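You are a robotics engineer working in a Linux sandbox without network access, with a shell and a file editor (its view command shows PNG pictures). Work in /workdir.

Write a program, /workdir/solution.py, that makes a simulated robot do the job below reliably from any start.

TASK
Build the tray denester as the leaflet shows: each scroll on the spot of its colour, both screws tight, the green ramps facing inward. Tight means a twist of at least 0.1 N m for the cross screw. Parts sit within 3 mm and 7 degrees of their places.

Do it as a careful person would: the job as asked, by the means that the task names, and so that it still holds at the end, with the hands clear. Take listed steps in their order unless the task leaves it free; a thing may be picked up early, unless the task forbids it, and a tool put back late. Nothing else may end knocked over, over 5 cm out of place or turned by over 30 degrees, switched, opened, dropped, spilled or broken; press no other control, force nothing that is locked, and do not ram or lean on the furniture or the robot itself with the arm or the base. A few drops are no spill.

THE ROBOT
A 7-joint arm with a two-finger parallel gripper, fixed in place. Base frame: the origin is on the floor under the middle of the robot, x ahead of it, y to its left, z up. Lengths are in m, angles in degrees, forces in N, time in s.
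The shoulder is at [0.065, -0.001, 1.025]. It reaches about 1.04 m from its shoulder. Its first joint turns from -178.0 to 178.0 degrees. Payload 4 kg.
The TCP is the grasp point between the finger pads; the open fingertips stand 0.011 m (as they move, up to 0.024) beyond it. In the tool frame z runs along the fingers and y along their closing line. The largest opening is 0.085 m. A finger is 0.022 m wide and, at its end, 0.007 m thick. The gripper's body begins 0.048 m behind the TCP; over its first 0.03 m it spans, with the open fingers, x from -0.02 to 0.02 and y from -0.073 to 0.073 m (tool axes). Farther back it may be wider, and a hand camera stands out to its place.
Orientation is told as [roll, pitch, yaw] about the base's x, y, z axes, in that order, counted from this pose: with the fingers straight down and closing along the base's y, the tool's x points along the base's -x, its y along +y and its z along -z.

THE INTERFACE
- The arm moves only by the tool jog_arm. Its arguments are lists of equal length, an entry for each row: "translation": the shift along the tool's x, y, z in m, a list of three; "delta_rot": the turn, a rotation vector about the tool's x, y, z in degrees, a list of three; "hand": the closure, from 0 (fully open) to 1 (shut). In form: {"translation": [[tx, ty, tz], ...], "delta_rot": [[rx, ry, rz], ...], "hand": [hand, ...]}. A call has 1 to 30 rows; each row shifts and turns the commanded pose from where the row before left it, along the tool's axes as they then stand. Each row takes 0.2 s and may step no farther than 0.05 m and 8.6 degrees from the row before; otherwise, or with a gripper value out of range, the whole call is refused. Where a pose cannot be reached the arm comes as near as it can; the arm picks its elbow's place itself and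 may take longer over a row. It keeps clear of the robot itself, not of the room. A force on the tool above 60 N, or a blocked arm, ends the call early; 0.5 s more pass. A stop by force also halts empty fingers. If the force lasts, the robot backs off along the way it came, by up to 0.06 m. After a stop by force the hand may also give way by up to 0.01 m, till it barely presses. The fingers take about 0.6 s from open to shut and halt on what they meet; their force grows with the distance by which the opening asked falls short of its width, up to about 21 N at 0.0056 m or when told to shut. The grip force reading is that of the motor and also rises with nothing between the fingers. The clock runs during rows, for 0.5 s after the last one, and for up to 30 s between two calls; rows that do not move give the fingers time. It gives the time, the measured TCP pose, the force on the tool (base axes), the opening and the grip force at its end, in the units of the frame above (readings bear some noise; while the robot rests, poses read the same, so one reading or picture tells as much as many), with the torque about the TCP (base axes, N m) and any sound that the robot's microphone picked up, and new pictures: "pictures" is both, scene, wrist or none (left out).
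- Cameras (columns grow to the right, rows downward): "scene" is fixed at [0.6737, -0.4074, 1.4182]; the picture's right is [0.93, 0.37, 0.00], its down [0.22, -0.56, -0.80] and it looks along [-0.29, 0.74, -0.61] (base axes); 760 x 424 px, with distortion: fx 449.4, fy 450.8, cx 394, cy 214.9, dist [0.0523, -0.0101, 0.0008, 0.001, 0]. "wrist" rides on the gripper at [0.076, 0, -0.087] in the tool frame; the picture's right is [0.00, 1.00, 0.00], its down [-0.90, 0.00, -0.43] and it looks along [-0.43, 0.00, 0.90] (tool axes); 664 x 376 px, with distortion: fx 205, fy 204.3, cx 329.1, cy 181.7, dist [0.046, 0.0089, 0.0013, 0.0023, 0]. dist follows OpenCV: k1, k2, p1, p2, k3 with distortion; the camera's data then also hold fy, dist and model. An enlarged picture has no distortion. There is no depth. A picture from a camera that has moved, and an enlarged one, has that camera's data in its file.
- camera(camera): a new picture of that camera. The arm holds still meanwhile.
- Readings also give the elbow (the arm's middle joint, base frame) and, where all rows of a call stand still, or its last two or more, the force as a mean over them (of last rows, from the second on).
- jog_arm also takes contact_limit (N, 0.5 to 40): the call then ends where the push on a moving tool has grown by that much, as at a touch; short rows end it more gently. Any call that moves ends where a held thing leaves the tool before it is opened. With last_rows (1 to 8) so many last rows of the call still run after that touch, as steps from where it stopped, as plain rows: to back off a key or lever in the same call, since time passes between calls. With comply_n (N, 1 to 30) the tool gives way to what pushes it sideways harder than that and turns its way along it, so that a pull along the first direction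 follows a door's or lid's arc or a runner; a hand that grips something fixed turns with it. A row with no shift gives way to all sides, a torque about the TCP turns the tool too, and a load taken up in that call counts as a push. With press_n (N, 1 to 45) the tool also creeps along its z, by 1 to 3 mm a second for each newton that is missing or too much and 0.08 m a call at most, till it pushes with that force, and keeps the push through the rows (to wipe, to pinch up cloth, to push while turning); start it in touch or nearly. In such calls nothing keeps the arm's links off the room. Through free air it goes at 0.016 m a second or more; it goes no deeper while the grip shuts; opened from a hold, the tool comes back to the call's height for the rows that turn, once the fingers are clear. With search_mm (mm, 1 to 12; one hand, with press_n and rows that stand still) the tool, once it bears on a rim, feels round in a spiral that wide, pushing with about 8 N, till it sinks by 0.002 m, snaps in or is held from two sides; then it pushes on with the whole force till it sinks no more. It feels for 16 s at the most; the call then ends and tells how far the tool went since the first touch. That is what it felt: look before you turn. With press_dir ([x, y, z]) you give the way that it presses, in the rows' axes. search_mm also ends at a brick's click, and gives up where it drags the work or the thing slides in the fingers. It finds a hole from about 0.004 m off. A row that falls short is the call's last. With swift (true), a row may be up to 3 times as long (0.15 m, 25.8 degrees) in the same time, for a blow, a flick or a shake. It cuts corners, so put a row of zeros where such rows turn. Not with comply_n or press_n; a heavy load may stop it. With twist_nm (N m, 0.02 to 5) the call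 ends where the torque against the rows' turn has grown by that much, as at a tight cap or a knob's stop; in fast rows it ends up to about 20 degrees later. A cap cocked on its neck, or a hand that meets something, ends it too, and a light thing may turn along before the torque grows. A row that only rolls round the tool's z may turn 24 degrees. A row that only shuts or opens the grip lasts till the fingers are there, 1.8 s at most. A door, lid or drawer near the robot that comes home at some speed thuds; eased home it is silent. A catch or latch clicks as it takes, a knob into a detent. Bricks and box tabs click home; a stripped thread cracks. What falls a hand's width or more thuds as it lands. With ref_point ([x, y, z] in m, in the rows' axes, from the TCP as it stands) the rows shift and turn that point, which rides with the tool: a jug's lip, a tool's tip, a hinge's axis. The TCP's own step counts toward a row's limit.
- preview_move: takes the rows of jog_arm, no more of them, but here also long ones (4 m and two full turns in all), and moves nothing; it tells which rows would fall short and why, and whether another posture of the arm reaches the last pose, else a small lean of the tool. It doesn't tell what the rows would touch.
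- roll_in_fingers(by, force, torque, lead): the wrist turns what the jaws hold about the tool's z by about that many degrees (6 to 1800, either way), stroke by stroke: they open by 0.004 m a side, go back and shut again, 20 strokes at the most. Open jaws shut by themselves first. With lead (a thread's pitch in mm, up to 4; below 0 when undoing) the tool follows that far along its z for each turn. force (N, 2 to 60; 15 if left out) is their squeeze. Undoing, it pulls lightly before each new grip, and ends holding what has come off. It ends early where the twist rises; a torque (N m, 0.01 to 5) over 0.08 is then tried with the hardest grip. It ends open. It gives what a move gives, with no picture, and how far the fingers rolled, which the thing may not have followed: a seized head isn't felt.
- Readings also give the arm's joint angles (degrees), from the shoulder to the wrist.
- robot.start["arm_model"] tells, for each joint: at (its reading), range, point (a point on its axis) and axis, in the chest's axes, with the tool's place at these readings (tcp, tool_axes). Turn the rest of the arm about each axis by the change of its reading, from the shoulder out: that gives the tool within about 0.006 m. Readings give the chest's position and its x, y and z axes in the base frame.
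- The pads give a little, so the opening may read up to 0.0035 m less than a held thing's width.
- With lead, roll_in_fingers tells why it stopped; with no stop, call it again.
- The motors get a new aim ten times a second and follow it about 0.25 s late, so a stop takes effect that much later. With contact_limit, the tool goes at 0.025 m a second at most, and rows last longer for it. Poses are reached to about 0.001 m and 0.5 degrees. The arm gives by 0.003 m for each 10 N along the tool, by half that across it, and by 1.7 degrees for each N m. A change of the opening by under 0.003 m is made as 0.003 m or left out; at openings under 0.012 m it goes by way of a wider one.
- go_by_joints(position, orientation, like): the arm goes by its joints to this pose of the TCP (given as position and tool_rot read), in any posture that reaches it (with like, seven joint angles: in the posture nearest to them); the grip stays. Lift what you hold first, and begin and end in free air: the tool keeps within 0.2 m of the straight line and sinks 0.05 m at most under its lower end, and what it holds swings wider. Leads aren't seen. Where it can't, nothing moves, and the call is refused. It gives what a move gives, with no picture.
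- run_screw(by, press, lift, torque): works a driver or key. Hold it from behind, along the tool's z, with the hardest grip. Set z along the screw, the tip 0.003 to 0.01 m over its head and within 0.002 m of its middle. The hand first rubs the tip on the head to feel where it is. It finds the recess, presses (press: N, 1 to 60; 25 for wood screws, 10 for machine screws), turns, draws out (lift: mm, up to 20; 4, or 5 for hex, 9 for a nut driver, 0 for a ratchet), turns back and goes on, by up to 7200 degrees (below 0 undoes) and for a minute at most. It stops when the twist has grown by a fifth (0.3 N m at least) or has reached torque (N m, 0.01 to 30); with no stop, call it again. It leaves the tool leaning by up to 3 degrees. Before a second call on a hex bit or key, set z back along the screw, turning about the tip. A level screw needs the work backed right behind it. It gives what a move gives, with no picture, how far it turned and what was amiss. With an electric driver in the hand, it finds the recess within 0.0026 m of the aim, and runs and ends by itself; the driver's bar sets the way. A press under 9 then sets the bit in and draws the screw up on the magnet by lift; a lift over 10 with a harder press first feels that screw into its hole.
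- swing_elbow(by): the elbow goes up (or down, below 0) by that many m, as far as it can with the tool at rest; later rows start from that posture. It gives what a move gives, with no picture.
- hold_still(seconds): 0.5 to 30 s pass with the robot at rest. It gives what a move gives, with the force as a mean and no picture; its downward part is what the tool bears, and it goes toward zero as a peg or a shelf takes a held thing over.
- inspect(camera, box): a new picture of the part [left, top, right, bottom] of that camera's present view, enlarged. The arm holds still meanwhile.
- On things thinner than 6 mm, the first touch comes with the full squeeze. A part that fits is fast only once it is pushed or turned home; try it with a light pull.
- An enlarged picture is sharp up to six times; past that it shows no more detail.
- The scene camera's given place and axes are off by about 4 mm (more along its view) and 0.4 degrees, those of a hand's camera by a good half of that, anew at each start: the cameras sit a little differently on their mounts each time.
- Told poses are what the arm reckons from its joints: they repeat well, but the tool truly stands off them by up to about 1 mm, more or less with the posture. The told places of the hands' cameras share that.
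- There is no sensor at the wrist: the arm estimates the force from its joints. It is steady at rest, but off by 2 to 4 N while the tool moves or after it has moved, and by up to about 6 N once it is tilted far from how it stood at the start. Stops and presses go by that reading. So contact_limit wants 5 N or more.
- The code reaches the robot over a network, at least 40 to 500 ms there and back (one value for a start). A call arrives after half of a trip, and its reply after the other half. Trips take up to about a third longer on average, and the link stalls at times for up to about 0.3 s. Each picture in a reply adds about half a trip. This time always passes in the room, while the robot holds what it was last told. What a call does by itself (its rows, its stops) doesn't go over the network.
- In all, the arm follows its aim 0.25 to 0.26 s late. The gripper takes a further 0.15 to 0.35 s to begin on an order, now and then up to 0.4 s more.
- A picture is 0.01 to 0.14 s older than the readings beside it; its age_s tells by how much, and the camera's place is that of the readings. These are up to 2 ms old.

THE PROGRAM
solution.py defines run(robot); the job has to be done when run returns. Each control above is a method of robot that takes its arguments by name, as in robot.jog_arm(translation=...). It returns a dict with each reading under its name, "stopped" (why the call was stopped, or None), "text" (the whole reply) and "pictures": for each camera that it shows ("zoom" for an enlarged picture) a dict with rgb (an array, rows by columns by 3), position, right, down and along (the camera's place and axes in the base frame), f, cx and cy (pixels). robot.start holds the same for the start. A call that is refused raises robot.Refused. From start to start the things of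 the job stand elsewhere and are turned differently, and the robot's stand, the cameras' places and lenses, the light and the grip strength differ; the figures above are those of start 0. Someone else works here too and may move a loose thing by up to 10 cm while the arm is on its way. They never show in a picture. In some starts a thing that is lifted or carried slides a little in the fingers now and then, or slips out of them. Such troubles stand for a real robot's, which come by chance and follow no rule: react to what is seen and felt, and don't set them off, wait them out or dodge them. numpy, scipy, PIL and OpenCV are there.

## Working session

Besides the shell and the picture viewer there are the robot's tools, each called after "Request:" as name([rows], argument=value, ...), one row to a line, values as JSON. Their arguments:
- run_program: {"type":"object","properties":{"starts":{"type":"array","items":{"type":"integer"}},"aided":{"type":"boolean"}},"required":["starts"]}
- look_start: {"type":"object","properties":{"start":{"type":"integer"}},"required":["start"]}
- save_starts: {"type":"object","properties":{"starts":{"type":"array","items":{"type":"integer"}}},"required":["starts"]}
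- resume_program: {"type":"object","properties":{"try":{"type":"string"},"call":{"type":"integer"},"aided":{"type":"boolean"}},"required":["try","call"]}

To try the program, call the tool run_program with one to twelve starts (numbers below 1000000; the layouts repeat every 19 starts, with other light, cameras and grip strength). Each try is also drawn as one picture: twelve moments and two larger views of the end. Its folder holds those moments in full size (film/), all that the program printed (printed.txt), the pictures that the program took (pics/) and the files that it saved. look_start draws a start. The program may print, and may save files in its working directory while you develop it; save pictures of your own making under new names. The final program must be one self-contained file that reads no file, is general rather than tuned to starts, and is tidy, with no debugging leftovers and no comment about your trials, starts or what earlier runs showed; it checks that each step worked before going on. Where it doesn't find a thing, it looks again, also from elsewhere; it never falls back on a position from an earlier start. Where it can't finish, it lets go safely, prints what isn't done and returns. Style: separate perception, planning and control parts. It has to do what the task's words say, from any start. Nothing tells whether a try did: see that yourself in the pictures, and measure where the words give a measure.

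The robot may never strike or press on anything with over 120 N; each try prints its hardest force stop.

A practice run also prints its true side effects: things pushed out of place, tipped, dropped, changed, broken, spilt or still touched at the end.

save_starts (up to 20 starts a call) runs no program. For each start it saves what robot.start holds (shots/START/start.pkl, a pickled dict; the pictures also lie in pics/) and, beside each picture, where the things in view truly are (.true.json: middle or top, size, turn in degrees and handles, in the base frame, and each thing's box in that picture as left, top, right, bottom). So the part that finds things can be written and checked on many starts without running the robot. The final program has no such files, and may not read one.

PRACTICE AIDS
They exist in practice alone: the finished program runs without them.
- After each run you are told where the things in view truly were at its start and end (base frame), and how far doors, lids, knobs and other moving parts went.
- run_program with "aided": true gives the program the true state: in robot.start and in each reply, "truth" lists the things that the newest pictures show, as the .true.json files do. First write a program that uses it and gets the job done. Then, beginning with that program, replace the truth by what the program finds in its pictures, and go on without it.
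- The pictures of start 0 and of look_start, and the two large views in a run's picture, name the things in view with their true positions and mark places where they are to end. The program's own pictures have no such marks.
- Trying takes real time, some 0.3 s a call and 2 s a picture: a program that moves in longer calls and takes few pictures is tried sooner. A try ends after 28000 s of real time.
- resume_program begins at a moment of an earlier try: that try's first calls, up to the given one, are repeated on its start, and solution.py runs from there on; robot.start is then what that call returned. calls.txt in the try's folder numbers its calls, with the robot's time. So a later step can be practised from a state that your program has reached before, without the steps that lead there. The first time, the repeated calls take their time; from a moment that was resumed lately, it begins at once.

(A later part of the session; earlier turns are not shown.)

```bash
cd /workdir; cat src/c_perception.py
```

```text
# ======================================================================================
# Perception
# ======================================================================================

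# Hue (from, to), saturation (from, to), brightness (from, to).
COLOURS = {
    "blue": (200, 250, 0.40, 1.0, 0.10, 1.0),
    "yellow": (34, 66, 0.60, 1.0, 0.20, 1.0),
    "green": (95, 165, 0.40, 1.0, 0.10, 1.0),
    "red": (340, 372, 0.50, 1.0, 0.15, 1.0),
    "tan": (15, 70, 0.17, 0.60, 0.15, 1.0),
    "dark": (0, 360, 0.0, 0.50, 0.0, 0.27),
}


def sight_lines(edges, eye):
    return edges[:, None, :3] + (eye - edges[:, None, :3]) * np.geomspace(0.003, 0.9, 70)[:, None]


class View:
    """A picture with its camera's pose: the told one, or that of `mount` on the hand at `tool`."""

    def __init__(self, picture, tool=None, mount=None, opening=0.0):
        if tool is None:
            axes = np.column_stack([picture[name] for name in ("right", "down", "along")])
            self.camera = rigid(Rotation.from_matrix(axes).as_matrix(), 1000 * np.array(picture["position"]))
        else:
            self.camera = tool @ mount
        self.rgb = np.asarray(picture["rgb"], np.float32) / 255
        self.focal = np.array([picture["f"], picture.get("fy", picture["f"])])
        self.middle = np.array([picture["cx"], picture["cy"]])
        self.lens = picture.get("dist")
        self.size = np.array(self.rgb.shape[1::-1])
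        self.tool, self.opening = tool, opening
        self.screens = []  # shapes, with their poses, that may hide what is looked for
        self.fields, self.masks = {}, {}

    def pixels(self, points):
        """Where points, given in the camera's frame, show."""
        depth = np.maximum(points[..., 2], 1e-3)
        a, b = np.clip(points[..., 0] / depth, -5, 5), np.clip(points[..., 1] / depth, -5, 5)
        if self.lens is not None:
            k1, k2, p1, p2, k3 = self.lens
            r = a * a + b * b
            gain = np.maximum(1 + r * (k1 + r * (k2 + r * k3)), 0.7)
            a, b = (a * gain + 2 * p1 * a * b + p2 * (r + 2 * a * a),
                    b * gain + 2 * p2 * a * b + p1 * (r + 2 * b * b))
        return np.stack([a, b], -1) * self.focal + self.middle

    def project(self, points):
        return self.pixels(carry(inverse(self.camera), points))

    def inside(self, pixels, margin=0):
        return ((pixels >= margin) & (pixels <= self.size - 1 - margin)).all(-1)

    @cached_property
    def lab(self):
        lab = cv2.cvtColor(self.rgb, cv2.COLOR_RGB2Lab) * np.float32([1, 1.5, 1.5])
        return cv2.GaussianBlur(lab, (0, 0), 1.0)

    @cached_property
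    def slopes(self):
        return [cv2.Sobel(self.lab, -1, *order, scale=0.25) for order in ((1, 0), (0, 1))]

    @cached_property
    def grain(self):
        """The contrast from which on an edge counts."""
        return max(1.5, 2.5 * float(np.median(length(self.slopes[0], axis=2))))

    @cached_property
    def hsv(self):
        """Hue, saturation and brightness, with the colour cast taken out."""
        rgb = cv2.GaussianBlur(self.rgb, (0, 0), 0.7)
        top, bottom = rgb.max(2), rgb.min(2)
        grey = rgb[(bottom > 0.7 * top) & (top > 0.2) & (top < 0.9)]
        if len(grey) > 1000:
            rgb = rgb / np.median(grey / grey.mean(1, keepdims=True), axis=0)
        return np.moveaxis(cv2.cvtColor(np.clip(rgb, 0, 1), cv2.COLOR_RGB2HSV), -1, 0)

    def mask(self, colour):
        if colour not in self.masks:
            hue, saturation, value = self.hsv
            h0, h1, s0, s1, v0, v1 = COLOURS[colour]
            self.masks[colour] = np.float32(((hue - h0) % 360 <= h1 - h0) & (saturation >= s0) & (saturation <= s1)
                                            & (value >= v0) & (value <= v1))
        return self.masks[colour]

    def visible_edges(self, shape, relative):
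        """The edges that show of a shape whose pose in the camera's frame is `relative`."""
        eye = inverse(relative)[:3, 3]
        edges = shape.edges(eye)
        edges = edges[self.inside(self.pixels(carry(relative, edges[:, :3])), 4)]
        rays = sight_lines(edges, eye)
        hidden = shape.contains(rays).any(1)
        rays = carry(self.camera @ relative, rays)
        for screen, pose in self.screens:
            hidden |= screen.contains(carry(inverse(pose), rays)).any(1)
        if self.tool is not None:
            hidden |= (finger_gap(carry(inverse(self.tool), rays), self.opening) < 0).any(1)
        return edges[~hidden]

    def traces(self, edges, relative):
        """The pixels of edges and the directions across them."""
        here = self.pixels(carry(relative, edges[:, :3]))
        along = unit(self.pixels(carry(relative, edges[:, :3] + 0.1 * edges[:, 3:])) - here)
        return here, along[..., ::-1] * [1, -1]

    def nearest_edges(self, here, across, reach):
        """How far across from each pixel the picture has an edge, and whether it has one."""
        steps = np.arange(-np.ceil(reach) - 1.5, np.ceil(reach) + 1.6, 0.5)
        along = across[:, ::-1] * [1, -1]
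        spots = (here[:, None, None] + across[:, None, None] * steps[:, None, None]
                 + along[:, None, None] * np.array([-1.5, 0, 1.5])[:, None])
        profile = np.stack([map_coordinates(self.lab[..., k], [spots[..., 1], spots[..., 0]], order=1,
                                            mode="nearest").mean(2) for k in range(3)], -1)
        contrast = length(profile[:, 4:] - profile[:, :-4], axis=2)
        before, peak, after, steps = contrast[:, :-2], contrast[:, 1:-1], contrast[:, 2:], steps[3:-3]
        merit = np.sqrt(peak) * np.exp(-(steps / reach) ** 2)
        merit *= (peak >= before) & (peak > after) & (peak > self.grain)
        best = np.arange(len(here)), merit.argmax(1)
        fine = 0.25 * (before - after) / np.minimum(before + after - 2 * peak, -1e-6)
        return (steps + fine)[best], merit[best] > 0

    def scale(self, relative, edges):
        """Pixels to a mm at these edges."""
        return self.focal[0] / np.maximum(carry(relative, edges[:, :3])[:, 2], 20)

    def support(self, shape, pose, slack=0.45):
        """The share of a shape's edges that the picture bears out."""
        relative = inverse(self.camera) @ pose
        edges = self.visible_edges(shape, relative)
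        if len(edges) < 12:
            return 0.0
        tolerance = np.maximum(1.0, slack * self.scale(relative, edges))
        here, across = self.traces(edges, relative)
        offset, found = self.nearest_edges(here, across, tolerance.mean() + 0.5)
        slope_x, slope_y = (cv2.remap(s, np.float32(here + across * offset[:, None])[None], None, cv2.INTER_LINEAR)[0]
                            for s in self.slopes)
        crosswise = length(slope_x * across[:, :1] + slope_y * across[:, 1:], axis=1)
        lengthwise = length(slope_x * across[:, 1:] - slope_y * across[:, :1], axis=1)
        return float(np.mean(found & (abs(offset) < tolerance) & (crosswise > 1.7 * lengthwise)))

    def grain_field(self, blur, point):
        """The doubled direction across the picture's edges, blurred by so many mm at a point."""
        sigma = max(0.7, round(2 * blur * self.scale(inverse(self.camera), point[None])[0]) / 2)
        if sigma not in self.fields:
            gx, gy = self.slopes
            xx, yy, xy = (gx * gx).sum(2), (gy * gy).sum(2), (gx * gy).sum(2)
            weight = 1 / (xx + yy + (2 * self.grain) ** 2)
            self.fields[sigma] = cv2.GaussianBlur(np.dstack([(xx - yy) * weight, 2 * xy * weight]), (0, 0), sigma)
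        return self.fields[sigma]

    def agreement(self, edges, trials, field):
        """How well edges, at each of many poses, run with a field of the picture's edges."""
        scores = []
        for batch in np.array_split(trials, 1 + len(trials) // 2000):
            here, across = self.traces(edges[::1 + len(edges) // 160], inverse(self.camera) @ batch)
            found = cv2.remap(field, np.float32(here), None, cv2.INTER_LINEAR)
            nx, ny = across[..., 0], across[..., 1]
            scores.append((found[..., 0] * (nx * nx - ny * ny) + found[..., 1] * 2 * nx * ny).mean(1))
        return np.concatenate(scores)

    def rank(self, shape, pose, trials, blur):
        """The poses among `trials`, all near `pose`, by how well their edges meet the picture's."""
        edges = self.visible_edges(shape, inverse(self.camera) @ pose)
        if len(edges) < 12:
            return trials
        field = self.grain_field(blur, carry(pose, edges[:, :3]).mean(0))
        return trials[np.argsort(-self.agreement(edges, trials, field))]

    def sample(self, image, points):
        return cv2.remap(image, np.float32(self.project(points)), None, cv2.INTER_LINEAR)


def adjust(views, shape, relatives, spread, reaches):
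    """Fits values so that a shape's edges meet those of the views.

    `relatives(values)` gives the shape's pose in each camera's frame, `spread` how far each value
    may be from zero, and `reaches` how far (mm) edges are looked for in each round.
    """
    spread = np.maximum(spread, 1e-4)
    values = np.zeros(len(spread))
    for reach in reaches:
        matches = []
        for view, relative in zip(views, relatives(values)):
            edges = view.visible_edges(shape, relative)
            if len(edges) < 12:
                return values
            scale = view.scale(relative, edges)
            here, across = view.traces(edges, relative)
            offset, found = view.nearest_edges(here, across, max(1.5, reach * np.median(scale)))
            matches.append((edges[found, :3], (here + across * offset[:, None])[found],
                            (across / scale[:, None])[found]))

        def misfit(trial):
            return np.concatenate([((view.pixels(carry(relative, points)) - target) * across).sum(1)
                                   for view, relative, (points, target, across)
                                   in zip(views, relatives(trial), matches)])

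        error = misfit(values)
        slope = np.column_stack([(misfit(values + 0.01 * step) - error) / 0.01 for step in np.eye(len(values))])
        change = np.zeros(len(values))
        for _ in range(6):
            weight = 1 / (1 + ((error + slope @ change) / (0.3 * reach)) ** 2) / 0.5 ** 2
            change = -np.linalg.solve(slope.T * weight @ slope + np.diag(spread ** -2),
                                      slope.T * weight @ error + values / spread ** 2)
        values += change
    return values


def fit(view, shape, guess, spread, search=(), frame=None):
    """The pose near `guess` at which a shape meets the picture, and the support for it.

    `spread` and `search` are shifts and turns along the axes of `frame` (the shape's own if left
    out): how freely the fit may move, and the values that are tried first.
    """
    frame = guess if frame is None else frame
    own = inverse(frame) @ guess
    starts = [frame]
    if len(search):
        step = max(1.0, min(np.diff(np.unique(search[0])), default=1.0))
        ranked = view.rank(shape, guess, frame @ twist(list(product(*search))) @ own, 0.5 * step)
        probe, starts = shape.outline[::1 + len(shape.outline) // 12], []
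        for trial in ranked[:300]:
            if len(starts) < 3 and all(length(carry(trial, probe) - carry(start @ own, probe), axis=1).max() > 2.5 * step
                                       for start in starts):
                starts.append(trial @ inverse(own))
    results = []
    for start in starts:
        seen = inverse(view.camera) @ start
        values = adjust([view], shape, lambda v: [seen @ twist(v) @ own], spread, (2.0, 1.2, 0.8, 0.6))
        pose = start @ twist(values) @ own
        results.append((pose, view.support(shape, pose)))
    return max(results, key=lambda result: result[1])


def spot(view, pattern, around, radius, yaws, cell=3.0):
    """The likeliest places of a colour pattern on the level of the pose `around`, with scores.

    A pattern lists (colour, height, patches); a patch is (x, y, half length, half width, weight).
    """
    extent = max(np.hypot(abs(x) + a, abs(y) + b) for *_, patches in pattern for x, y, a, b, _ in patches)
    near = np.arange(-np.ceil(extent / cell), np.ceil(extent / cell) + 1) * cell
    wide = np.arange(-np.ceil((radius + extent) / cell), np.ceil((radius + extent) / cell) + 1) * cell
    ground = np.stack(np.meshgrid(wide, wide, [0.0]), -1)[:, :, 0] + around[:3, 3]
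    layers = [view.sample(view.mask(colour), ground + height * UP) for colour, height, _ in pattern]
    grid = np.stack(np.meshgrid(near, near, [0.0]), -1)[:, :, 0]
    best, best_yaw = np.zeros(ground.shape[:2]), np.zeros(ground.shape[:2])
    for yaw in yaws:
        local, score = carry(at(yaw=-yaw), grid), 1.0
        for layer, (_, _, patches) in zip(layers, pattern):
            kernel = 0.0
            for x, y, a, b, weight in patches:
                cover = np.clip((np.array([a, b]) - abs(local[..., :2] - (x, y))) / cell + 0.5, 0, 1).prod(-1)
                kernel = kernel + weight * cover / cover.sum()
            response = cv2.filter2D(layer, -1, np.float32(kernel), borderType=cv2.BORDER_CONSTANT)
            score = score * np.maximum(response, 0.02) ** (1 / len(pattern))
        best_yaw[score > best] = yaw
        best = np.maximum(best, score)
    best[length(ground - around[:3, 3], axis=2) > radius] = 0
    found = []
    while len(found) < 3 and best.max() > 0.2:
        k = np.unravel_index(best.argmax(), best.shape)
        found.append((at(*ground[k], best_yaw[k]), best[k]))
        best[length(ground - ground[k], axis=2) < 0.6 * extent] = 0
    return found


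def sight(view, holder, pattern, around, radius):
    """The spot at which a holder shows in a picture of the hand's camera, or None."""
    yaws = range(0, 360, 4) if holder.pose is None else yaw_of(holder.pose) + np.array(span(72, 4))
    search = span(12, 2), span(12, 2), [0], [0], [0], span(6, 1.5)
    best, needed = None, 0.55
    for (level, _), way in product(spot(view, pattern, around, radius, yaws), holder.ways):
        level = level @ at(yaw=way)
        pose, support = fit(view, holder.shape, level @ holder.lie, (6, 6, 0.01, 0.01, 0.01, 4), search, level)
        if support > needed and view.inside(view.project(carry(pose, holder.shape.outline))).mean() > 0.6:
            best, needed = pose @ inverse(holder.lie), support
    return best


def find_leaflet(views, bench):
    """The pose, behind the middle of the bench, at which a white sheet stands out best along its foot and sides."""
    trials = bench @ at(40, 190) @ twist(list(product(span(160, 8), span(96, 8), [0], [0], [0], span(30, 3))))
    foot = np.linspace(-200, 200, 30)[:, None] * (1, 0, 0)
    side = np.linspace(0.05, 0.95, 12)[:, None] * LEAFLET_SLOPE
    inside = np.vstack([foot + 0.02 * LEAFLET_SLOPE, side + (203, 0, 0), side - (203, 0, 0)])
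    outside = np.vstack([foot - (0, 10, 0), side + (220, 0, 0), side - (220, 0, 0)])
    score = 0
    for view in views:
        lighter, darker = (view.sample(view.lab[..., 0], carry(trials, points)) for points in (inside, outside))
        score = score + (np.clip(lighter - darker, -10, 15) * (darker > 20)).sum(1)
    return trials[score.argmax()]


def has_colour(view, kind, pose):
    """Whether a part that is thought to be at `pose` shows in its own colour there."""
    if not kind.colour:
        return True
    pixels = view.project(carry(pose, kind.shape.outline))
    pixels = np.int32(pixels[view.inside(pixels)])
    wide = cv2.dilate(view.mask(kind.colour), np.ones((7, 7)))
    return len(pixels) > 0 and wide[pixels[:, 1], pixels[:, 0]].mean() > 0.4


def capped(field):
    """A field of edges in which all clear edges count the same."""
    return field / np.maximum(length(field, axis=2, keepdims=True), 0.5)


def core_of(shape):
    """Some points well inside a shape."""
    offsets = some(shape.surface, 40) - shape.middle
    return shape.middle + np.sign(offsets) * np.maximum(abs(offsets) - 4, 0)


def sweep(view, colour, grid, levels, blur):
    """What a view shows at each point of a stack of grids: edges in eight directions, and a colour."""
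    field = capped(view.grain_field(blur, grid.mean((0, 1)) + 30 * UP))
    layers = np.dstack([field, view.mask(colour) - 0.5 if colour else 0 * field[..., 0]])
    stack = np.array([view.sample(100 * layers, grid + level * UP) for level in levels])
    weights = [(np.cos(angle), np.sin(angle), 0) for angle in np.arange(8) * np.pi / 4] + [(0, 0, 2)]
    return [np.int16(stack @ np.float32(weight)) for weight in weights]


def hunt(views, kind, point, radius, relief):
    """Poses in which a part may lie within `radius` of a point, the likeliest first."""
    astray, shape, cell = kind.astray, kind.astray.likenesses[0], kind.astray.cell
    margin = length(shape.outline - shape.middle, axis=1).max() + 2 * cell
    wide, high = int(2 * radius / cell), int((95 if kind is FRAMES else 52) / cell)
    steps = np.arange(wide + 2 * margin / cell + 1) * cell - radius - margin
    grid = np.stack(np.meshgrid(steps + point[0], steps + point[1], [BENCH_HEIGHT - 2 * cell]), -1)[:, :, 0]
    levels = np.arange(high + margin / cell + 1) * 2 * cell
    stacks = [sweep(view, kind.colour, grid, levels, 0.6 * cell) for view in views]
    ground, core = relief.height(grid) - grid[..., 2], core_of(shape)

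    def cells(pose, points):
        return np.round((carry(pose, points[:, :3]) + (margin, margin, 0)) / (cell, cell, 2 * cell)).astype(int)

    found = []
    for attitude in astray.attitudes:
        pose, score = shape.resting(attitude), np.zeros((high, wide, wide), np.int16)
        for view, stack in zip(views, stacks):
            relative = inverse(view.camera) @ at(*point[:2], BENCH_HEIGHT + 20) @ pose
            eye = inverse(relative)[:3, 3]
            edges = some(shape.edges(eye), 150)
            edges = some(edges[~shape.contains(sight_lines(edges, eye)[:, ::2]).any(1)], 50)
            across = view.traces(edges, relative)[1]
            probes = list(zip(np.round(np.arctan2(across[:, 1], across[:, 0]) * 8 / np.pi).astype(int) % 8,
                              cells(pose, edges)))
            if astray.tinted:
                probes += [(8, place) for place in cells(pose, some(np.vstack(astray.tinted), 20))]
            for layer, (x, y, z) in probes:
                score += stack[layer][z:z + high, y:y + wide, x:x + wide]
        lowest = np.max([ground[y:y + wide, x:x + wide] - levels[z + 1] for x, y, z in cells(pose, core)], axis=0)
        score[levels[:high, None, None] < lowest] = 0
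        for _ in range(3):
            z, y, x = np.unravel_index(score.argmax(), score.shape)
            found.append((score[z, y, x], at(*grid[y, x] + (margin, margin, levels[z])) @ pose))
            near = int(20 / cell)
            score[:, max(y - near, 0):y + near, max(x - near, 0):x + near] = 0
    poses = np.array([pose for _, pose in sorted(found, key=lambda item: -item[0])])
    features = np.c_[(poses[:, :3, :3] * astray.extent).reshape(-1, 9), carry(poses, shape.middle[None])[:, 0]]
    return list(poses[thinned(features, 5 * cell)])


def merits(views, kind, shape, trials, blur):
    """How well views bear out a part at each of some poses that are near the first; 1 is the most."""
    total, counts = 0.0, []
    for view in views:
        relative = inverse(view.camera) @ trials[0]
        edges = view.visible_edges(shape, relative)
        if len(edges) >= 20:
            score = view.agreement(edges, trials, capped(view.grain_field(blur, trials[0, :3, 3])))
            if kind.astray.tinted:
                inside = carry(trials, some(np.vstack(kind.astray.tinted), 40)[:, :3])
                score = 0.7 * score + 0.3 * (2 * view.sample(view.mask(kind.colour), inside).mean(1) - 1)
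            total = total + len(edges) * score
            counts.append(len(edges))
    if len(counts) < 2:
        return np.zeros(len(trials))
    return total / max(sum(counts), 0.35 * len(views) * len(shape.edges(np.array([300.0, 0, 300]))))


def polish(views, kind, pose):
    """The pose near this one that views bear out best for a part, and its merit."""
    astray, dice, results = kind.astray, np.random.default_rng(0), []
    levers = np.sqrt(np.sum(np.square(astray.extent)) - np.square(astray.extent))
    spread = astray.cell * np.r_[1, 1, 1, np.degrees(1 / np.maximum(levers, 4))]
    for shape in astray.likenesses:
        for share in (1.5, 1, 1, 0.6, 0.6, 0.4, 0.3):
            changes = np.vstack([np.zeros(6), dice.normal(size=(250, 6)) * spread * share])
            trials = pose @ at(*shape.middle) @ twist(changes) @ at(*-shape.middle)
            scores = merits(views, kind, shape, trials, astray.cell * (0.6 if share > 0.5 else 0.3))
            pose = trials[scores.argmax()]
        results.append(scores.max())
    return pose, np.mean(results)


def recognise(views, kind, point, radius, relief, niches):
    """The merits and poses in which a part may lie near a point, the best first.

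    It rests on the relief and can't reach into it, unless it is at one of the poses in `niches`.
    """
    for view in views:
        view.screens = [(relief, np.eye(4))]
    found = []
    for niche in niches:
        if length((niche[:3, 3] - point)[:2]) < radius:
            pose, merit = polish(views, kind, niche)
            if length(pose[:2, 3] - niche[:2, 3]) < 4:
                found.append((merit + 0.03, pose))
    for guess in hunt(views, kind, point, radius, relief)[:40]:
        pose, merit = polish(views, kind, guess)
        if relief.headroom(carry(pose, core_of(kind.whole))) > -3 and kind.astray.tilt(pose) < 42:
            floating = relief.headroom(carry(pose, kind.whole.surface), 2) > 7
            found.append((merit - 0.15 * floating, pose))
    return sorted(found, key=lambda item: -item[0])


def with_spin(views, kind, pose):
    """An upright scroll's pose, turned to where the end of its coil makes a step in its outline."""
    rings = np.array([circle(0, 0, 29.9, radius, radius / 57.2)[:, :3] for radius in (16.8, 17.3, 17.8)])
    way, best, needed = kind.shape.solids[-1].way, 0, 0.25
    for view in views:
        seen = fit(view, kind.shape, pose, (1, 1, 0.01, 0.01, 0.01, 0.01))[0]
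        tint = np.median(view.sample(view.lab, carry(seen, rings * (0.65, 0.65, 1.14))), axis=(0, 1))[1:]
        cover = np.clip(view.sample(view.lab, carry(seen, rings))[..., 1:] @ tint / (tint @ tint), 0, 0.8).mean(0)
        step = np.mean([np.roll(cover, way * k) - np.roll(cover, -way * k) for k in range(1, 11)], axis=0)
        if step.max() > needed:
            best, needed = step.argmax() * 360 / len(step), step.max()
    return pose @ at(yaw=best)


def calibrate(views, guess, mount):
    """The base's pose and the camera's pose on the hand, from views of the bare base."""
    search = span(9, 1.5), span(9, 1.5), span(9, 3), [0], [0], span(4, 1)
    probe = BASE.outline[::25]
    fits = [fit(view, BASE, guess, (5, 5, 5, 0.5, 0.5, 3), search) for view in views]
    if min(support for _, support in fits) < 0.45:
        raise Trouble("the base doesn't show clearly")
    spread = np.array([4, 4, 5, 0.4, 0.4, 0.4, 20, 20, 20, 0.01, 0.01, 10])

    def misfit(values):
        on_hand, base = mount @ twist(values[:6]), guess @ twist(values[6:])
        return np.r_[np.ravel([carry(view.tool @ on_hand @ inverse(view.camera) @ pose, probe) - carry(base, probe)
                               for view, (pose, _) in zip(views, fits)]), values / spread]

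    values = least_squares(misfit, np.zeros(12)).x
    return refine(views, guess @ twist(values[6:]), mount @ twist(values[:6]), 5.0)


def refine(views, base, mount, height_play):
    """The same, from values that are nearly right; the base's height moves by about `height_play`.

    In each view the hand may stand a little off its told place.
    """
    def relatives(values):
        return [inverse(view.tool @ at(*off) @ mount @ twist(values[:6])) @ base @ twist(values[6:12])
                for view, off in zip(views, values[12:].reshape(-1, 3))]

    spread = (2, 2, 5, 0.5, 0.5, 0.5, 2, 2, height_play, 0.001, 0.001, 1) + (0.5, 0.5, 0.5) * len(views)
    values = adjust(views, BASE, relatives, spread, (1.5, 1.0, 0.7, 0.6))
    return base @ twist(values[6:12]), mount @ twist(values[:6])


class Eyes:
    """Takes the pictures."""

    def __init__(self, arm):
        self.arm, self.wide = arm, View(arm.reading["pictures"]["wrist"])
        self.mount = inverse(arm.pose) @ self.wide.camera

    def scene(self):
        return View(self.arm.picture("scene"))

    def wrist(self, shape=None, pose=None, margin=8):
        """A view from the hand, enlarged to show a shape at a pose if these are given."""
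        frame = None
        if shape is not None:
            points = carry(inverse(self.arm.pose @ self.mount) @ pose, shape.outline)
            size = self.wide.size
            pixels = np.clip(self.wide.pixels(points), 0, size)
            needed = np.ptp(pixels, axis=0) + 2 * margin * self.wide.focal / max(points[:, 2].mean(), 50)
            half = size / 2 * max((needed / size).max(), 1 / 6)
            if half[0] < 0.45 * size[0]:
                middle = np.clip((pixels.min(0) + pixels.max(0)) / 2, half, size - half)
                frame = np.r_[middle - half, middle + half].tolist()
        return View(self.arm.picture("wrist", frame), self.arm.pose, self.mount, self.arm.opening)
```

```bash
cd /workdir; cat src/d_planning.py src/e_control.py
```

```text
# ======================================================================================
# Planning
# ======================================================================================

SHOULDER = np.array([60.0, 0.0, 1025.0])
UPPER_ARM, FOREARM = 420.8, 314.3
WRIST = 309.0          # from the TCP back to the wrist's middle
REACH = 728.0          # from the shoulder to the wrist's middle
EASY_REACH = 716.0
CLEAR_HEIGHT = BENCH_HEIGHT + 214
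HOVER = 70.0
APPROACH_GAP = 13.0    # how much wider than a part the fingers come down
NARROW_GAP = 6.0       # the same where there is little room
RELEASE_GAP = 9.0
LEFT_TO_FALL = 0.45    # the share of a hole's depth that a part slides down by itself
NEVER = 1000.0         # the cost of what can't be done


def wrist_of(tool):
    return tool[:3, 3] - WRIST * tool[:3, 2] - SHOULDER


def stretch(tool):
    x, y, z = wrist_of(tool)
    return np.hypot(np.hypot(x, y) - 5, z)


def lean_and_heading(tool):
    """A hand's orientation as a turn about the upright, followed by a lean about a level axis."""
    lean = unit(np.cross(-UP, tool[:3, 2])) * angle_between(-UP, tool[:3, 2])
    return lean, yaw_of(inverse(turn(*lean)) @ tool @ DOWN)


def roll_of(tool):
    """About where the last joint stands."""
    return wrapped(180 - bearing(wrist_of(tool)) + lean_and_heading(tool)[1])


def wrist_joints(tool):
    """How far the last three joints are turned, with the elbow straight up."""
    wrist = wrist_of(tool)
    side, far = unit(np.cross(UP, wrist)), length(wrist)
    drop = np.arccos(np.clip((far ** 2 + FOREARM ** 2 - UPPER_ARM ** 2) / (2 * far * FOREARM), -1, 1))
    forearm = np.cos(drop) * unit(wrist) + np.sin(drop) * np.cross(side, unit(wrist))
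    hinge = np.cross(forearm, tool[:3, 2])
    return angle_between(side, hinge), angle_between(forearm, tool[:3, 2]), angle_between(hinge, -tool[:3, 1])


def strain(tool, rise):
    """How awkward it is for the arm to come down by `rise` to a pose."""
    near, far = sorted((stretch(tool), stretch(raised(tool, rise))))
    swivel, bend, roll = wrist_joints(tool)
    roll = max(roll, abs(roll_of(tool)))
    excess = np.maximum([2 * (far - EASY_REACH), roll - 125, swivel - 65, bend - 105, 35 - bend], 0)
    return 0.5 * excess.sum() + 0.03 * roll + NEVER * (far > REACH or near < 330 or roll > 165 or bend > 116 or swivel > 95)


def within_reach(tool):
    """The pose, drawn toward the robot as far as it has to be."""
    x, y, z = wrist_of(tool)
    excess = np.hypot(x, y) - 5 - np.sqrt(max(REACH ** 2 - z ** 2, 0))
    return at(*-max(excess, 0) * unit(np.array([x, y]))) @ tool


def route(start, goal, step, roll=None):
    """Poses on the straight way to a goal. With `roll`, where the last joint stands, it turns as that joint can."""
    (lean_0, heading_0), (lean_1, heading_1) = lean_and_heading(start), lean_and_heading(goal)
    rough = 0 if roll is None else roll_of(goal) - roll + wrapped(bearing(wrist_of(goal)) - bearing(wrist_of(start)))
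    sweep = rough + wrapped(heading_1 - heading_0 - rough)
    shift = goal[:3, 3] - start[:3, 3]
    count = int(max(length(shift) / step, np.hypot(length(lean_1 - lean_0), sweep) / 7.5)) + 1
    return [at(*start[:3, 3] + share * shift) @ turn(*lean_0 + share * (lean_1 - lean_0))
            @ at(yaw=heading_0 + share * sweep) @ DOWN for share in np.arange(1, count + 1) / count]


def look_pose(point, distance=330.0):
    """A pose from which the hand's camera has a point well in view, leaning only if it is far."""
    outward = at(*point, bearing(point - SHOULDER) + 180) @ DOWN
    for lean in range(0, 41, 5):
        tool = outward @ turn(y=lean) @ at(-25, 0, 87 - distance)
        if stretch(tool) < EASY_REACH:
            break
    return within_reach(tool)


def survey_poses(point):
    """Poses from which the hand's camera sees a point from three sides."""
    above = at(*point[:2], max(CLEAR_HEIGHT, point[2] + 100), bearing(point - SHOULDER) + 180)
    return [above @ at(yaw=yaw) @ DOWN @ at(x=60) for yaw in (-115, 0, 115)]


def search_points(point, radius):
    """A point, and points round it that are far enough from the robot, for views of this radius."""
    point = np.r_[point[:2], BENCH_HEIGHT + 30]
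    ring = [point + 1.6 * radius * at(yaw=bearing(point - SHOULDER) + yaw)[:3, 0] for yaw in (0, 60, -60, 120, -120, 180)]
    return [point] + [other for other in ring if length((other - SHOULDER)[:2]) > 300]


def easiest(options, burden):
    """The one of (cost, option) pairs that costs least with its burden, and that sum."""
    best, least = None, NEVER
    for cost, option in sorted(options, key=lambda pair: pair[0]):
        if cost < least:
            cost += burden(option)
            if cost < least:
                best, least = option, cost
    return best, least


def slant_of(held):
    """By how much the held driver points aside from the fingers, away from the hand's camera."""
    return np.degrees(np.arctan2(held[0, 2], -held[2, 2]))


def pivot_poses(base, held, slant):
    """The hand's poses that swing the driver between the pads to a slant, its tip against a slot's wall.

    The first two lead down into the base's opening and the last one leads off the wall.
    """
    pivot = carry(held, np.array([[0, 0, DRIVER_GRIP]]))[0]
    side, arm_length = np.sign(slant_of(held) - slant), DRIVER_GRIP - 7

    def pose(angle, back=0.0):
        tip_way = turn(y=-angle / 3)[:3, :3] @ -UP
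        point = np.array([side * (SLOT_WALL - 3 - back), 0, 8]) - arm_length * tip_way
        return base @ at(*point) @ DOWN @ turn(y=2 * angle / 3) @ at(*-pivot)

    angles = np.linspace(slant_of(held), slant, 3 + int(abs(slant_of(held) - slant) / 4))
    return [raised(pose(angles[0], 20), 55), pose(angles[0], 20)] + [pose(a) for a in angles] + [pose(slant, 12)]


def driving_frame(point, yaw, tip):
    """A frame at a point whose z leads up to the wrist: upright, or leaning just enough to reach."""
    outward = unit((point - SHOULDER) * [1, 1, 0])
    for lean in np.arange(0, 6, 0.5):
        frame = at(*point) @ turn(*lean * np.cross(outward, UP)) @ at(yaw=yaw)
        if stretch(driving_pose(frame, tip, 14)) < REACH - 3:
            break
    return frame


def driving_pose(frame, tip, height, yaw=0.0):
    """The hand's pose with both its wrist and the driver's tip on the z axis of a frame."""
    aligned = turn(*np.degrees(np.cross(unit(tip + WRIST * UP), UP)))
    return frame @ at(z=height, yaw=yaw) @ DOWN @ aligned @ at(*-tip)


class Workplace:
    """What is known of where things are."""

    def __init__(self):
        self.base = self.leaflet = None
        self.parts, self.driver = parts_list(), driver_part()
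        self.holders = list(dict.fromkeys(part.holder for part in self.parts + [self.driver]))
        self.stage = self.holders[0]  # the flat board, on which parts are laid to be gripped anew
        self.failed = []              # the hand's poses at which something went wrong

    def pose_of(self, part):
        return self.base @ part.seat if part.placed else part.holder.pose @ part.rest

    def relief(self, *left_out):
        holders = [holder for holder in self.holders if holder.pose is not None]
        parts = [part for part in self.parts + [self.driver] if part.placed or part.at_rest and part.holder in holders]
        return Relief([(shape, pose) for shape, pose in ((BASE, self.base), (LEAFLET, self.leaflet)) if pose is not None]
                      + [(holder.body, holder.pose) for holder in holders if holder.body and holder not in left_out]
                      + [(part.kind.whole, self.pose_of(part)) for part in parts if part not in left_out], BENCH_HEIGHT)

    def niches(self, part):
        """The poses in which a part reaches into other things."""
        return [] if part.seat is None else [self.base @ part.seat, part.holder.pose @ part.rest]

    def homes(self, part):
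        """The poses, with costs, in which a part can go back into its holder or into a like part's empty place."""
        places = [other.rest for other in self.parts + [self.driver] if other.kind is part.kind and not other.at_rest]
        return [(0.03 * abs(way), part.holder.pose @ place @ at(yaw=way))
                for place, way in product(places, part.kind.astray.ways)]


@dataclass(eq=False)
class Grip:
    """The hand at `tool` closes from `opening` to `width` on a part, which then sits in it as `held`."""
    tool: np.ndarray
    held: np.ndarray
    width: float
    opening: float


class Planner:
    """Chooses grips and ways among the things of a workplace, as they stand."""

    def __init__(self, workplace, *left_out):
        self.workplace, self.relief = workplace, workplace.relief(*left_out)

    def way(self, start, goal, roll, opening, part=None):
        """Poses on the way to a goal: high up for the empty hand, and low with a part, which may slip."""
        hand, step = hand_points(round(opening)), 30 if part is None else 15
        track = [start] + route(start, goal, step, roll)
        poses = self.skimming(track, hand, CLEAR_HEIGHT - FINGERTIP) if part is None else self.low_way(track, hand, part)
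        corners = [start, poses[0]] + poses + [poses[-1], goal]
        return [within_reach(pose) for a, b in zip(corners, corners[1:]) for pose in route(a, b, 1.5 * step)] + [goal]

    def low_way(self, track, hand, part):
        """The track, bent across the bench so that the part has the least far to fall."""
        body, across = carry(part.held, part.kind.whole.surface), self.workplace.base[:3, 1]
        share, shift = np.linspace(0, 1, len(track)), across @ (track[-1] - track[0])[:3, 3]
        swerve = np.minimum(np.minimum(np.arange(len(track)), 2) / 2, 3 * (1 - share))
        level, ways = min(track[0][2, 3], track[-1][2, 3]), []
        for power, aside in product((1, 2, 4, -2, -4), (0, -16)):
            bent = share ** power if power > 0 else 1 - (1 - share) ** -power
            poses = [at(*across * more + (level - pose[2, 3]) * UP) @ pose
                     for pose, more in zip(track, shift * (bent - share) + aside * swerve)]
            poses = self.skimming(poses, np.vstack([hand, body]), BENCH_HEIGHT + 42)
            middles = carry(np.array(poses), body.mean(0)[None])[:, 0]
            ways.append((np.mean(middles[:, 2] - self.relief.height(middles)) + 0.5 * abs(power) - 0.2 * aside, poses))
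        return min(ways, key=lambda way: way[0])[1]

    def skimming(self, poses, points, floor):
        """Poses, raised till points of the tool's frame pass well over the relief and over a floor."""
        for _ in range(2):
            moved = [carry(within_reach(pose), points) for pose in poses]
            needed = [pose[2, 3] + max(15 - self.relief.headroom(there, 5), floor - there[:, 2].min(), 0)
                      for pose, there in zip(poses, moved)]
            poses = [raised(pose, height - pose[2, 3]) for pose, height in zip(poses, maximum_filter1d(needed, 3))]
        return poses

    def lack(self, tool, *openings):
        """By how much the hand has to be raised from a pose to touch nothing."""
        return max(0, 1.5 - min(self.relief.headroom(carry(tool, hand_points(round(opening))), 2) for opening in openings))

    def burden(self, tool, rise, opening):
        """How awkward, how cramped and how doubtful it is for the hand to come down by `rise` to a pose."""
        cost = strain(tool, rise)
        if cost >= NEVER:
            return cost
        near = self.relief.points[length(self.relief.points - tool[:3, 3], axis=1) < 220]
        gap = min(hand_gap(carry(inverse(raised(tool, height)), near), opening).min(initial=99)
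                  for height in (0, 15, 30, 50, 70))
        failures = sum(length(untwist(inverse(tool) @ other)) < 20 for other in self.workplace.failed)
        return cost + 4 * max(5 - gap, 0) + 30 * failures

    def seating(self, part, held):
        """The easiest of the poses in which a held part fits its seat, and its burden."""
        kind, seat = part.kind, self.workplace.base @ part.seat
        return easiest([(0, seat @ at(yaw=spin)) for spin in kind.spins],
                       lambda pose: self.burden(pose @ inverse(held), kind.depth + 15, kind.width + RELEASE_GAP))

    def upright_grip(self, part, pose):
        """The grip that is easiest both for taking a part that stands upright and for seating it, or None."""
        kind, options = part.kind, []
        for (hand, cost), gap in product(kind.grips, (APPROACH_GAP, NARROW_GAP)):
            lack = self.lack(pose @ hand, kind.width + gap, kind.width)
            tool = raised(pose @ hand, lack)
            if lack < kind.astray.shallower and angle_between(pose[:3, 2], UP) < 8:
                options.append((cost + 2 * lack + 3 * (APPROACH_GAP - gap),
                                Grip(tool, inverse(tool) @ pose, kind.width, kind.width + gap)))
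        return easiest(options, lambda grip: self.burden(grip.tool, HOVER, grip.opening) + self.seating(part, grip.held)[1])[0]

    def driver_grip(self, pose):
        """A grip across the handle of the driver that lies flat, with the hand's camera over its butt, or None."""
        opening, options, ground = DRIVER_WIDTH + APPROACH_GAP, [], pose @ inverse(DRIVER_LYING)
        tips = np.array([(11 * i, (opening / 2 + 7) * j, 23.3) for i, j in CORNERS])
        for roll, pitch in product(span(21, 3), span(24, 6)):
            hand = at(z=16.2) @ DOWN @ turn(x=roll) @ turn(y=pitch)
            pad = max(10, (2.5 - carry(hand, tips)[:, 2].min()) / -hand[2, 2])
            tool = ground @ hand @ at(z=-pad)
            if pad < 19 and angle_between(ground[:3, 2], UP) < 8 and self.lack(tool, opening) < 3:
                options.append((0.3 * np.hypot(roll, pitch) + pad, Grip(tool, inverse(tool) @ pose, DRIVER_WIDTH, opening)))
        return easiest(options, lambda grip: self.burden(grip.tool, 40, opening))[0]

    def loose_grips(self, kind, pose, pinches):
        """The grips, with costs, that the hand has room for on a part in any pose.

        They close along a level line; the pads turn the part to it.
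        """
        found, pose = [], kind.astray.righted(pose)
        for frame, width, pinch_cost in pinches:
            point, line = (pose @ frame)[:3, 3], (pose @ frame)[:3, 1]
            tilt = 90 - angle_between(line, UP)
            taken = turned_about(point, tilt * unit(np.cross(UP, line)), pose)
            body = carry(taken, kind.whole.surface[::3])
            ways = product((APPROACH_GAP, NARROW_GAP), (-90, 90), kind.astray.rolls, span(63, 9), span(7, 7))
            for gap, side, roll, pitch, shift in ways if abs(tilt) < 35 else ():
                opening = width + gap + 0.25 * abs(tilt)
                tool = at(*point, bearing(line) + side) @ at(x=shift) @ DOWN @ turn(x=roll) @ turn(y=pitch) @ at(z=-12)
                tool = raised(tool, self.lack(tool, opening, width))
                x, _, z = carry(inverse(tool), point[None])[0]
                bite = min(11 - abs(x), 23.3 - z)
                if bite >= 2 and hand_gap(carry(inverse(tool), body), 85).min() > 2:
                    cost = pinch_cost + 0.3 * (abs(tilt) + abs(roll)) + APPROACH_GAP - gap + 0.005 * pitch ** 2 + 40 / bite
                    found.append((cost + self.burden(tool, 40, opening), Grip(tool, inverse(tool) @ taken, width, opening)))
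        return [(cost, grip) for cost, grip in found if cost < NEVER]

    def setting(self, grip, goals, above, slack=0.0):
        """The easiest of the goals over which, by `above`, a gripped part can be let go, and its burden.

        With `slack`, the hand may come that much nearer to things than is planned for.
        """
        def burden(goal):
            tool, opening = raised(goal, above) @ inverse(grip.held), grip.width + RELEASE_GAP
            lean = angle_between(tool[:3, 2], -UP)
            if lean > 66 + slack or stretch(tool) > REACH or self.lack(raised(tool, slack), opening, grip.width) > 0.5:
                return NEVER
            return 0.005 * lean ** 2 + self.burden(tool, 40, opening)

        return easiest(goals, burden)

    def homing(self, part, grips):
        """The easiest of the grips with which a part goes back to its holder, and that burden."""
        homes, above = self.workplace.homes(part), LEFT_TO_FALL * part.kind.astray.hole
        upright = [(cost, grip) for cost, grip in grips
                   if angle_between((homes[0][1] @ inverse(grip.held))[:3, 2], -UP) < 66]
        return easiest(upright, lambda grip: self.setting(grip, homes, above)[1])

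    def layings(self, part):
        """The poses, with costs, in which a part can lie on the flat board to be gripped anew."""
        kind, board, found = part.kind, self.workplace.stage.pose, []
        for (rank, lie), x, y, yaw in product(enumerate(kind.astray.lays), (99, 33, -33), (-35, 20), range(0, 360, 30)):
            pose = board @ at(x, y, 20, yaw) @ kind.whole.resting(lie)
            if self.relief.headroom(carry(pose, kind.whole.surface), 12) > -1:
                found.append((20 * rank + 0.05 * abs(x) + 0.1 * abs(y), pose))
        return found

    def retrieval(self, part, pose):
        """How to take a stray part, and the pose in which to lay it down if that grip can't take it home."""
        kind = part.kind
        grips = self.loose_grips(kind, pose, kind.astray.pinches)
        grip, _ = self.homing(part, grips)
        if grip is not None:
            return grip, None
        layings = self.layings(part)
        for _ in range(8):
            grip, _ = easiest(sorted(grips, key=lambda pair: pair[0])[:12],
                              lambda grip: self.setting(grip, layings, 0)[1])
            if grip is None:
                break
            goal, _ = self.setting(grip, layings, 0)
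            if self.homing(part, self.loose_grips(kind, goal, kind.astray.pinches[:2]))[0] is not None:
                return grip, goal
            layings = [(cost, other) for cost, other in layings if not np.allclose(other[:3, :3], goal[:3, :3])]
        return None, None

    def dragging(self, part, pose):
        """Where the shut fingers press on a part that they can't grip, and where they draw it to, or None."""
        body = carry(pose, part.kind.whole.surface)
        top, axis = body[body[:, 2] > body[:, 2].max() - 2].mean(0), pose[:3, np.argmax(part.kind.astray.extent)]
        options = []
        for way, yaw in product(range(0, 360, 30), ROUND):
            toward = at(yaw=way)[:3, 0]
            tool = at(*top + 3 * toward + FINGERTIP * UP, yaw) @ DOWN
            end = at(*30 * toward) @ tool
            if min(self.relief.headroom(body + far * toward) for far in (10, 20, 30)) > -3:
                there = body + 30 * toward
                crowding = np.mean(self.relief.height(there, 20) > there[:, 2] + 2)
                cost = 60 * crowding + 15 * abs(axis @ toward) - 10 * toward @ self.workplace.base[:3, 1]
                options.append((30 + cost + NEVER * (self.lack(tool, 0) + self.lack(end, 0) > 0), (tool, end)))
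        return easiest(options, lambda option: self.burden(option[0], 40, 0))[0]


# ======================================================================================
# Control
# ======================================================================================

class Arm:
    """Moves the arm and the fingers. Rows count from the commanded pose, which `aim` keeps track of."""

    def __init__(self, robot):
        self.robot, self.reading = robot, robot.start
        self.aim = self.pose
        self.closure = 0.0
        self.load = None  # the width of what the fingers should be holding

    @property
    def pose(self):
        axes = Rotation.from_euler("xyz", self.reading["tool_rot"], degrees=True).as_matrix()
        return rigid(axes, 1000 * np.array(self.reading["position"])) @ DOWN

    @property
    def opening(self):
        return 1000 * self.reading["gripper_width"]

    @property
    def roll(self):
        return self.reading["joint angles"][6]

    def call(self, name, aim, loaded=False, **arguments):
        """Runs a control that should leave the tool at `aim`; tells why it stopped, if it did.

        Unless the arm gives under a load, what it misses by is put down to the commanded pose.
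        """
        try:
            self.reading = getattr(self.robot, name)(**arguments)
        except self.robot.Refused as refusal:
            raise Trouble(f"the robot refused a move: {refusal}") from None
        stopped, off = self.reading["stopped"], untwist(inverse(aim) @ self.pose)
        astray = (abs(off) > (1.5, 1.5, 3, 0.7, 0.7, 0.7)).any()
        self.aim = aim @ twist(off * (1 if stopped else 0 if loaded else 1 if astray else 0.2))
        if self.load and ("left the tool" in (stopped or "") or abs(self.opening - self.load) > 4):
            self.load = None
            raise Trouble("it has slipped from the fingers")
        return stopped

    def picture(self, camera, frame=None):
        if frame is None:
            return self.robot.camera(camera=camera)["pictures"][camera]
        return self.robot.inspect(camera=camera, box=frame)["pictures"]["zoom"]

    def follow(self, poses, **options):
        """Goes through poses, a row for each; tells why it stopped, if it did."""
        rows = np.array([untwist(inverse(a) @ b) for a, b in zip([self.aim] + poses, poses)])
        for batch in np.array_split(np.arange(len(rows)), -(-len(rows) // 30)):
            stopped = self.call("jog_arm", poses[batch[-1]], translation=(rows[batch, :3] / 1000).tolist(),
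                                delta_rot=rows[batch, 3:].tolist(), hand=[self.closure] * len(batch), **options)
            if stopped:
                return stopped
        return None

    def go(self, poses):
        """Goes through poses in free air."""
        stopped = self.follow(poses)
        if stopped:
            raise Trouble(f"a move was cut short: {stopped}")

    def move(self, goal, step=20.0):
        self.go(route(self.aim, goal, step))

    def swing(self, goal):
        """A straight move that turns the way round that the last joint can go."""
        self.go(route(self.aim, goal, 30, self.roll))

    def settle(self, goal, step=20.0):
        """A straight move that has to end at its goal, and that notes how far the arm sags there."""
        for _ in range(3):
            self.move(goal, step)
            self.aim[2, 3] = self.pose[2, 3]
            if length(self.pose[:2, 3] - goal[:2, 3]) < 1.2 and abs(self.pose[2, 3] - goal[2, 3]) < 3:
                return
        if length(self.pose[:3, 3] - goal[:3, 3]) > 3:
            raise Trouble("the arm doesn't get there")

    def rise(self, height, step=6.0):
        self.move(within_reach(raised(self.aim, height)), step)

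    def feel(self, goal, limit):
        """A slow move straight down that ends at a touch; tells how far above its goal the hand stays."""
        stopped = self.follow(route(self.aim, goal, 3.0), loaded=True, contact_limit=limit)
        short = self.pose[2, 3] - goal[2, 3]
        self.aim = raised(goal, short if stopped else 0)
        return short

    def lift_elbow(self):
        if abs(self.reading["joint angles"][2]) > 35:
            self.call("swing_elbow", self.aim, by=0.4)

    def open_to(self, width):
        self.closure, self.load = float(np.clip(1 - width / 85, 0, 1)), None
        self.follow([self.aim])

    def close_on(self, width):
        """Shuts the fingers; tells whether they hold something of this width."""
        self.open_to(0)
        if abs(self.opening - width) < 3:
            self.load = self.opening
        return self.load is not None

    def roll_in(self, angle):
        """Turns a held screw in with the fingers, which end open."""
        self.load = None
        self.call("roll_in_fingers", self.aim, by=angle, lead=1)

    def pause(self):
        self.call("hold_still", self.aim, loaded=True, seconds=0.5)

    def twist_felt(self):
        """The twist (N m) with which the work resists a clockwise turn."""
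        readings = []
        for _ in range(4):
            self.pause()
            readings.append(self.reading["wrist_torque"][2])
        return np.mean(readings)
```

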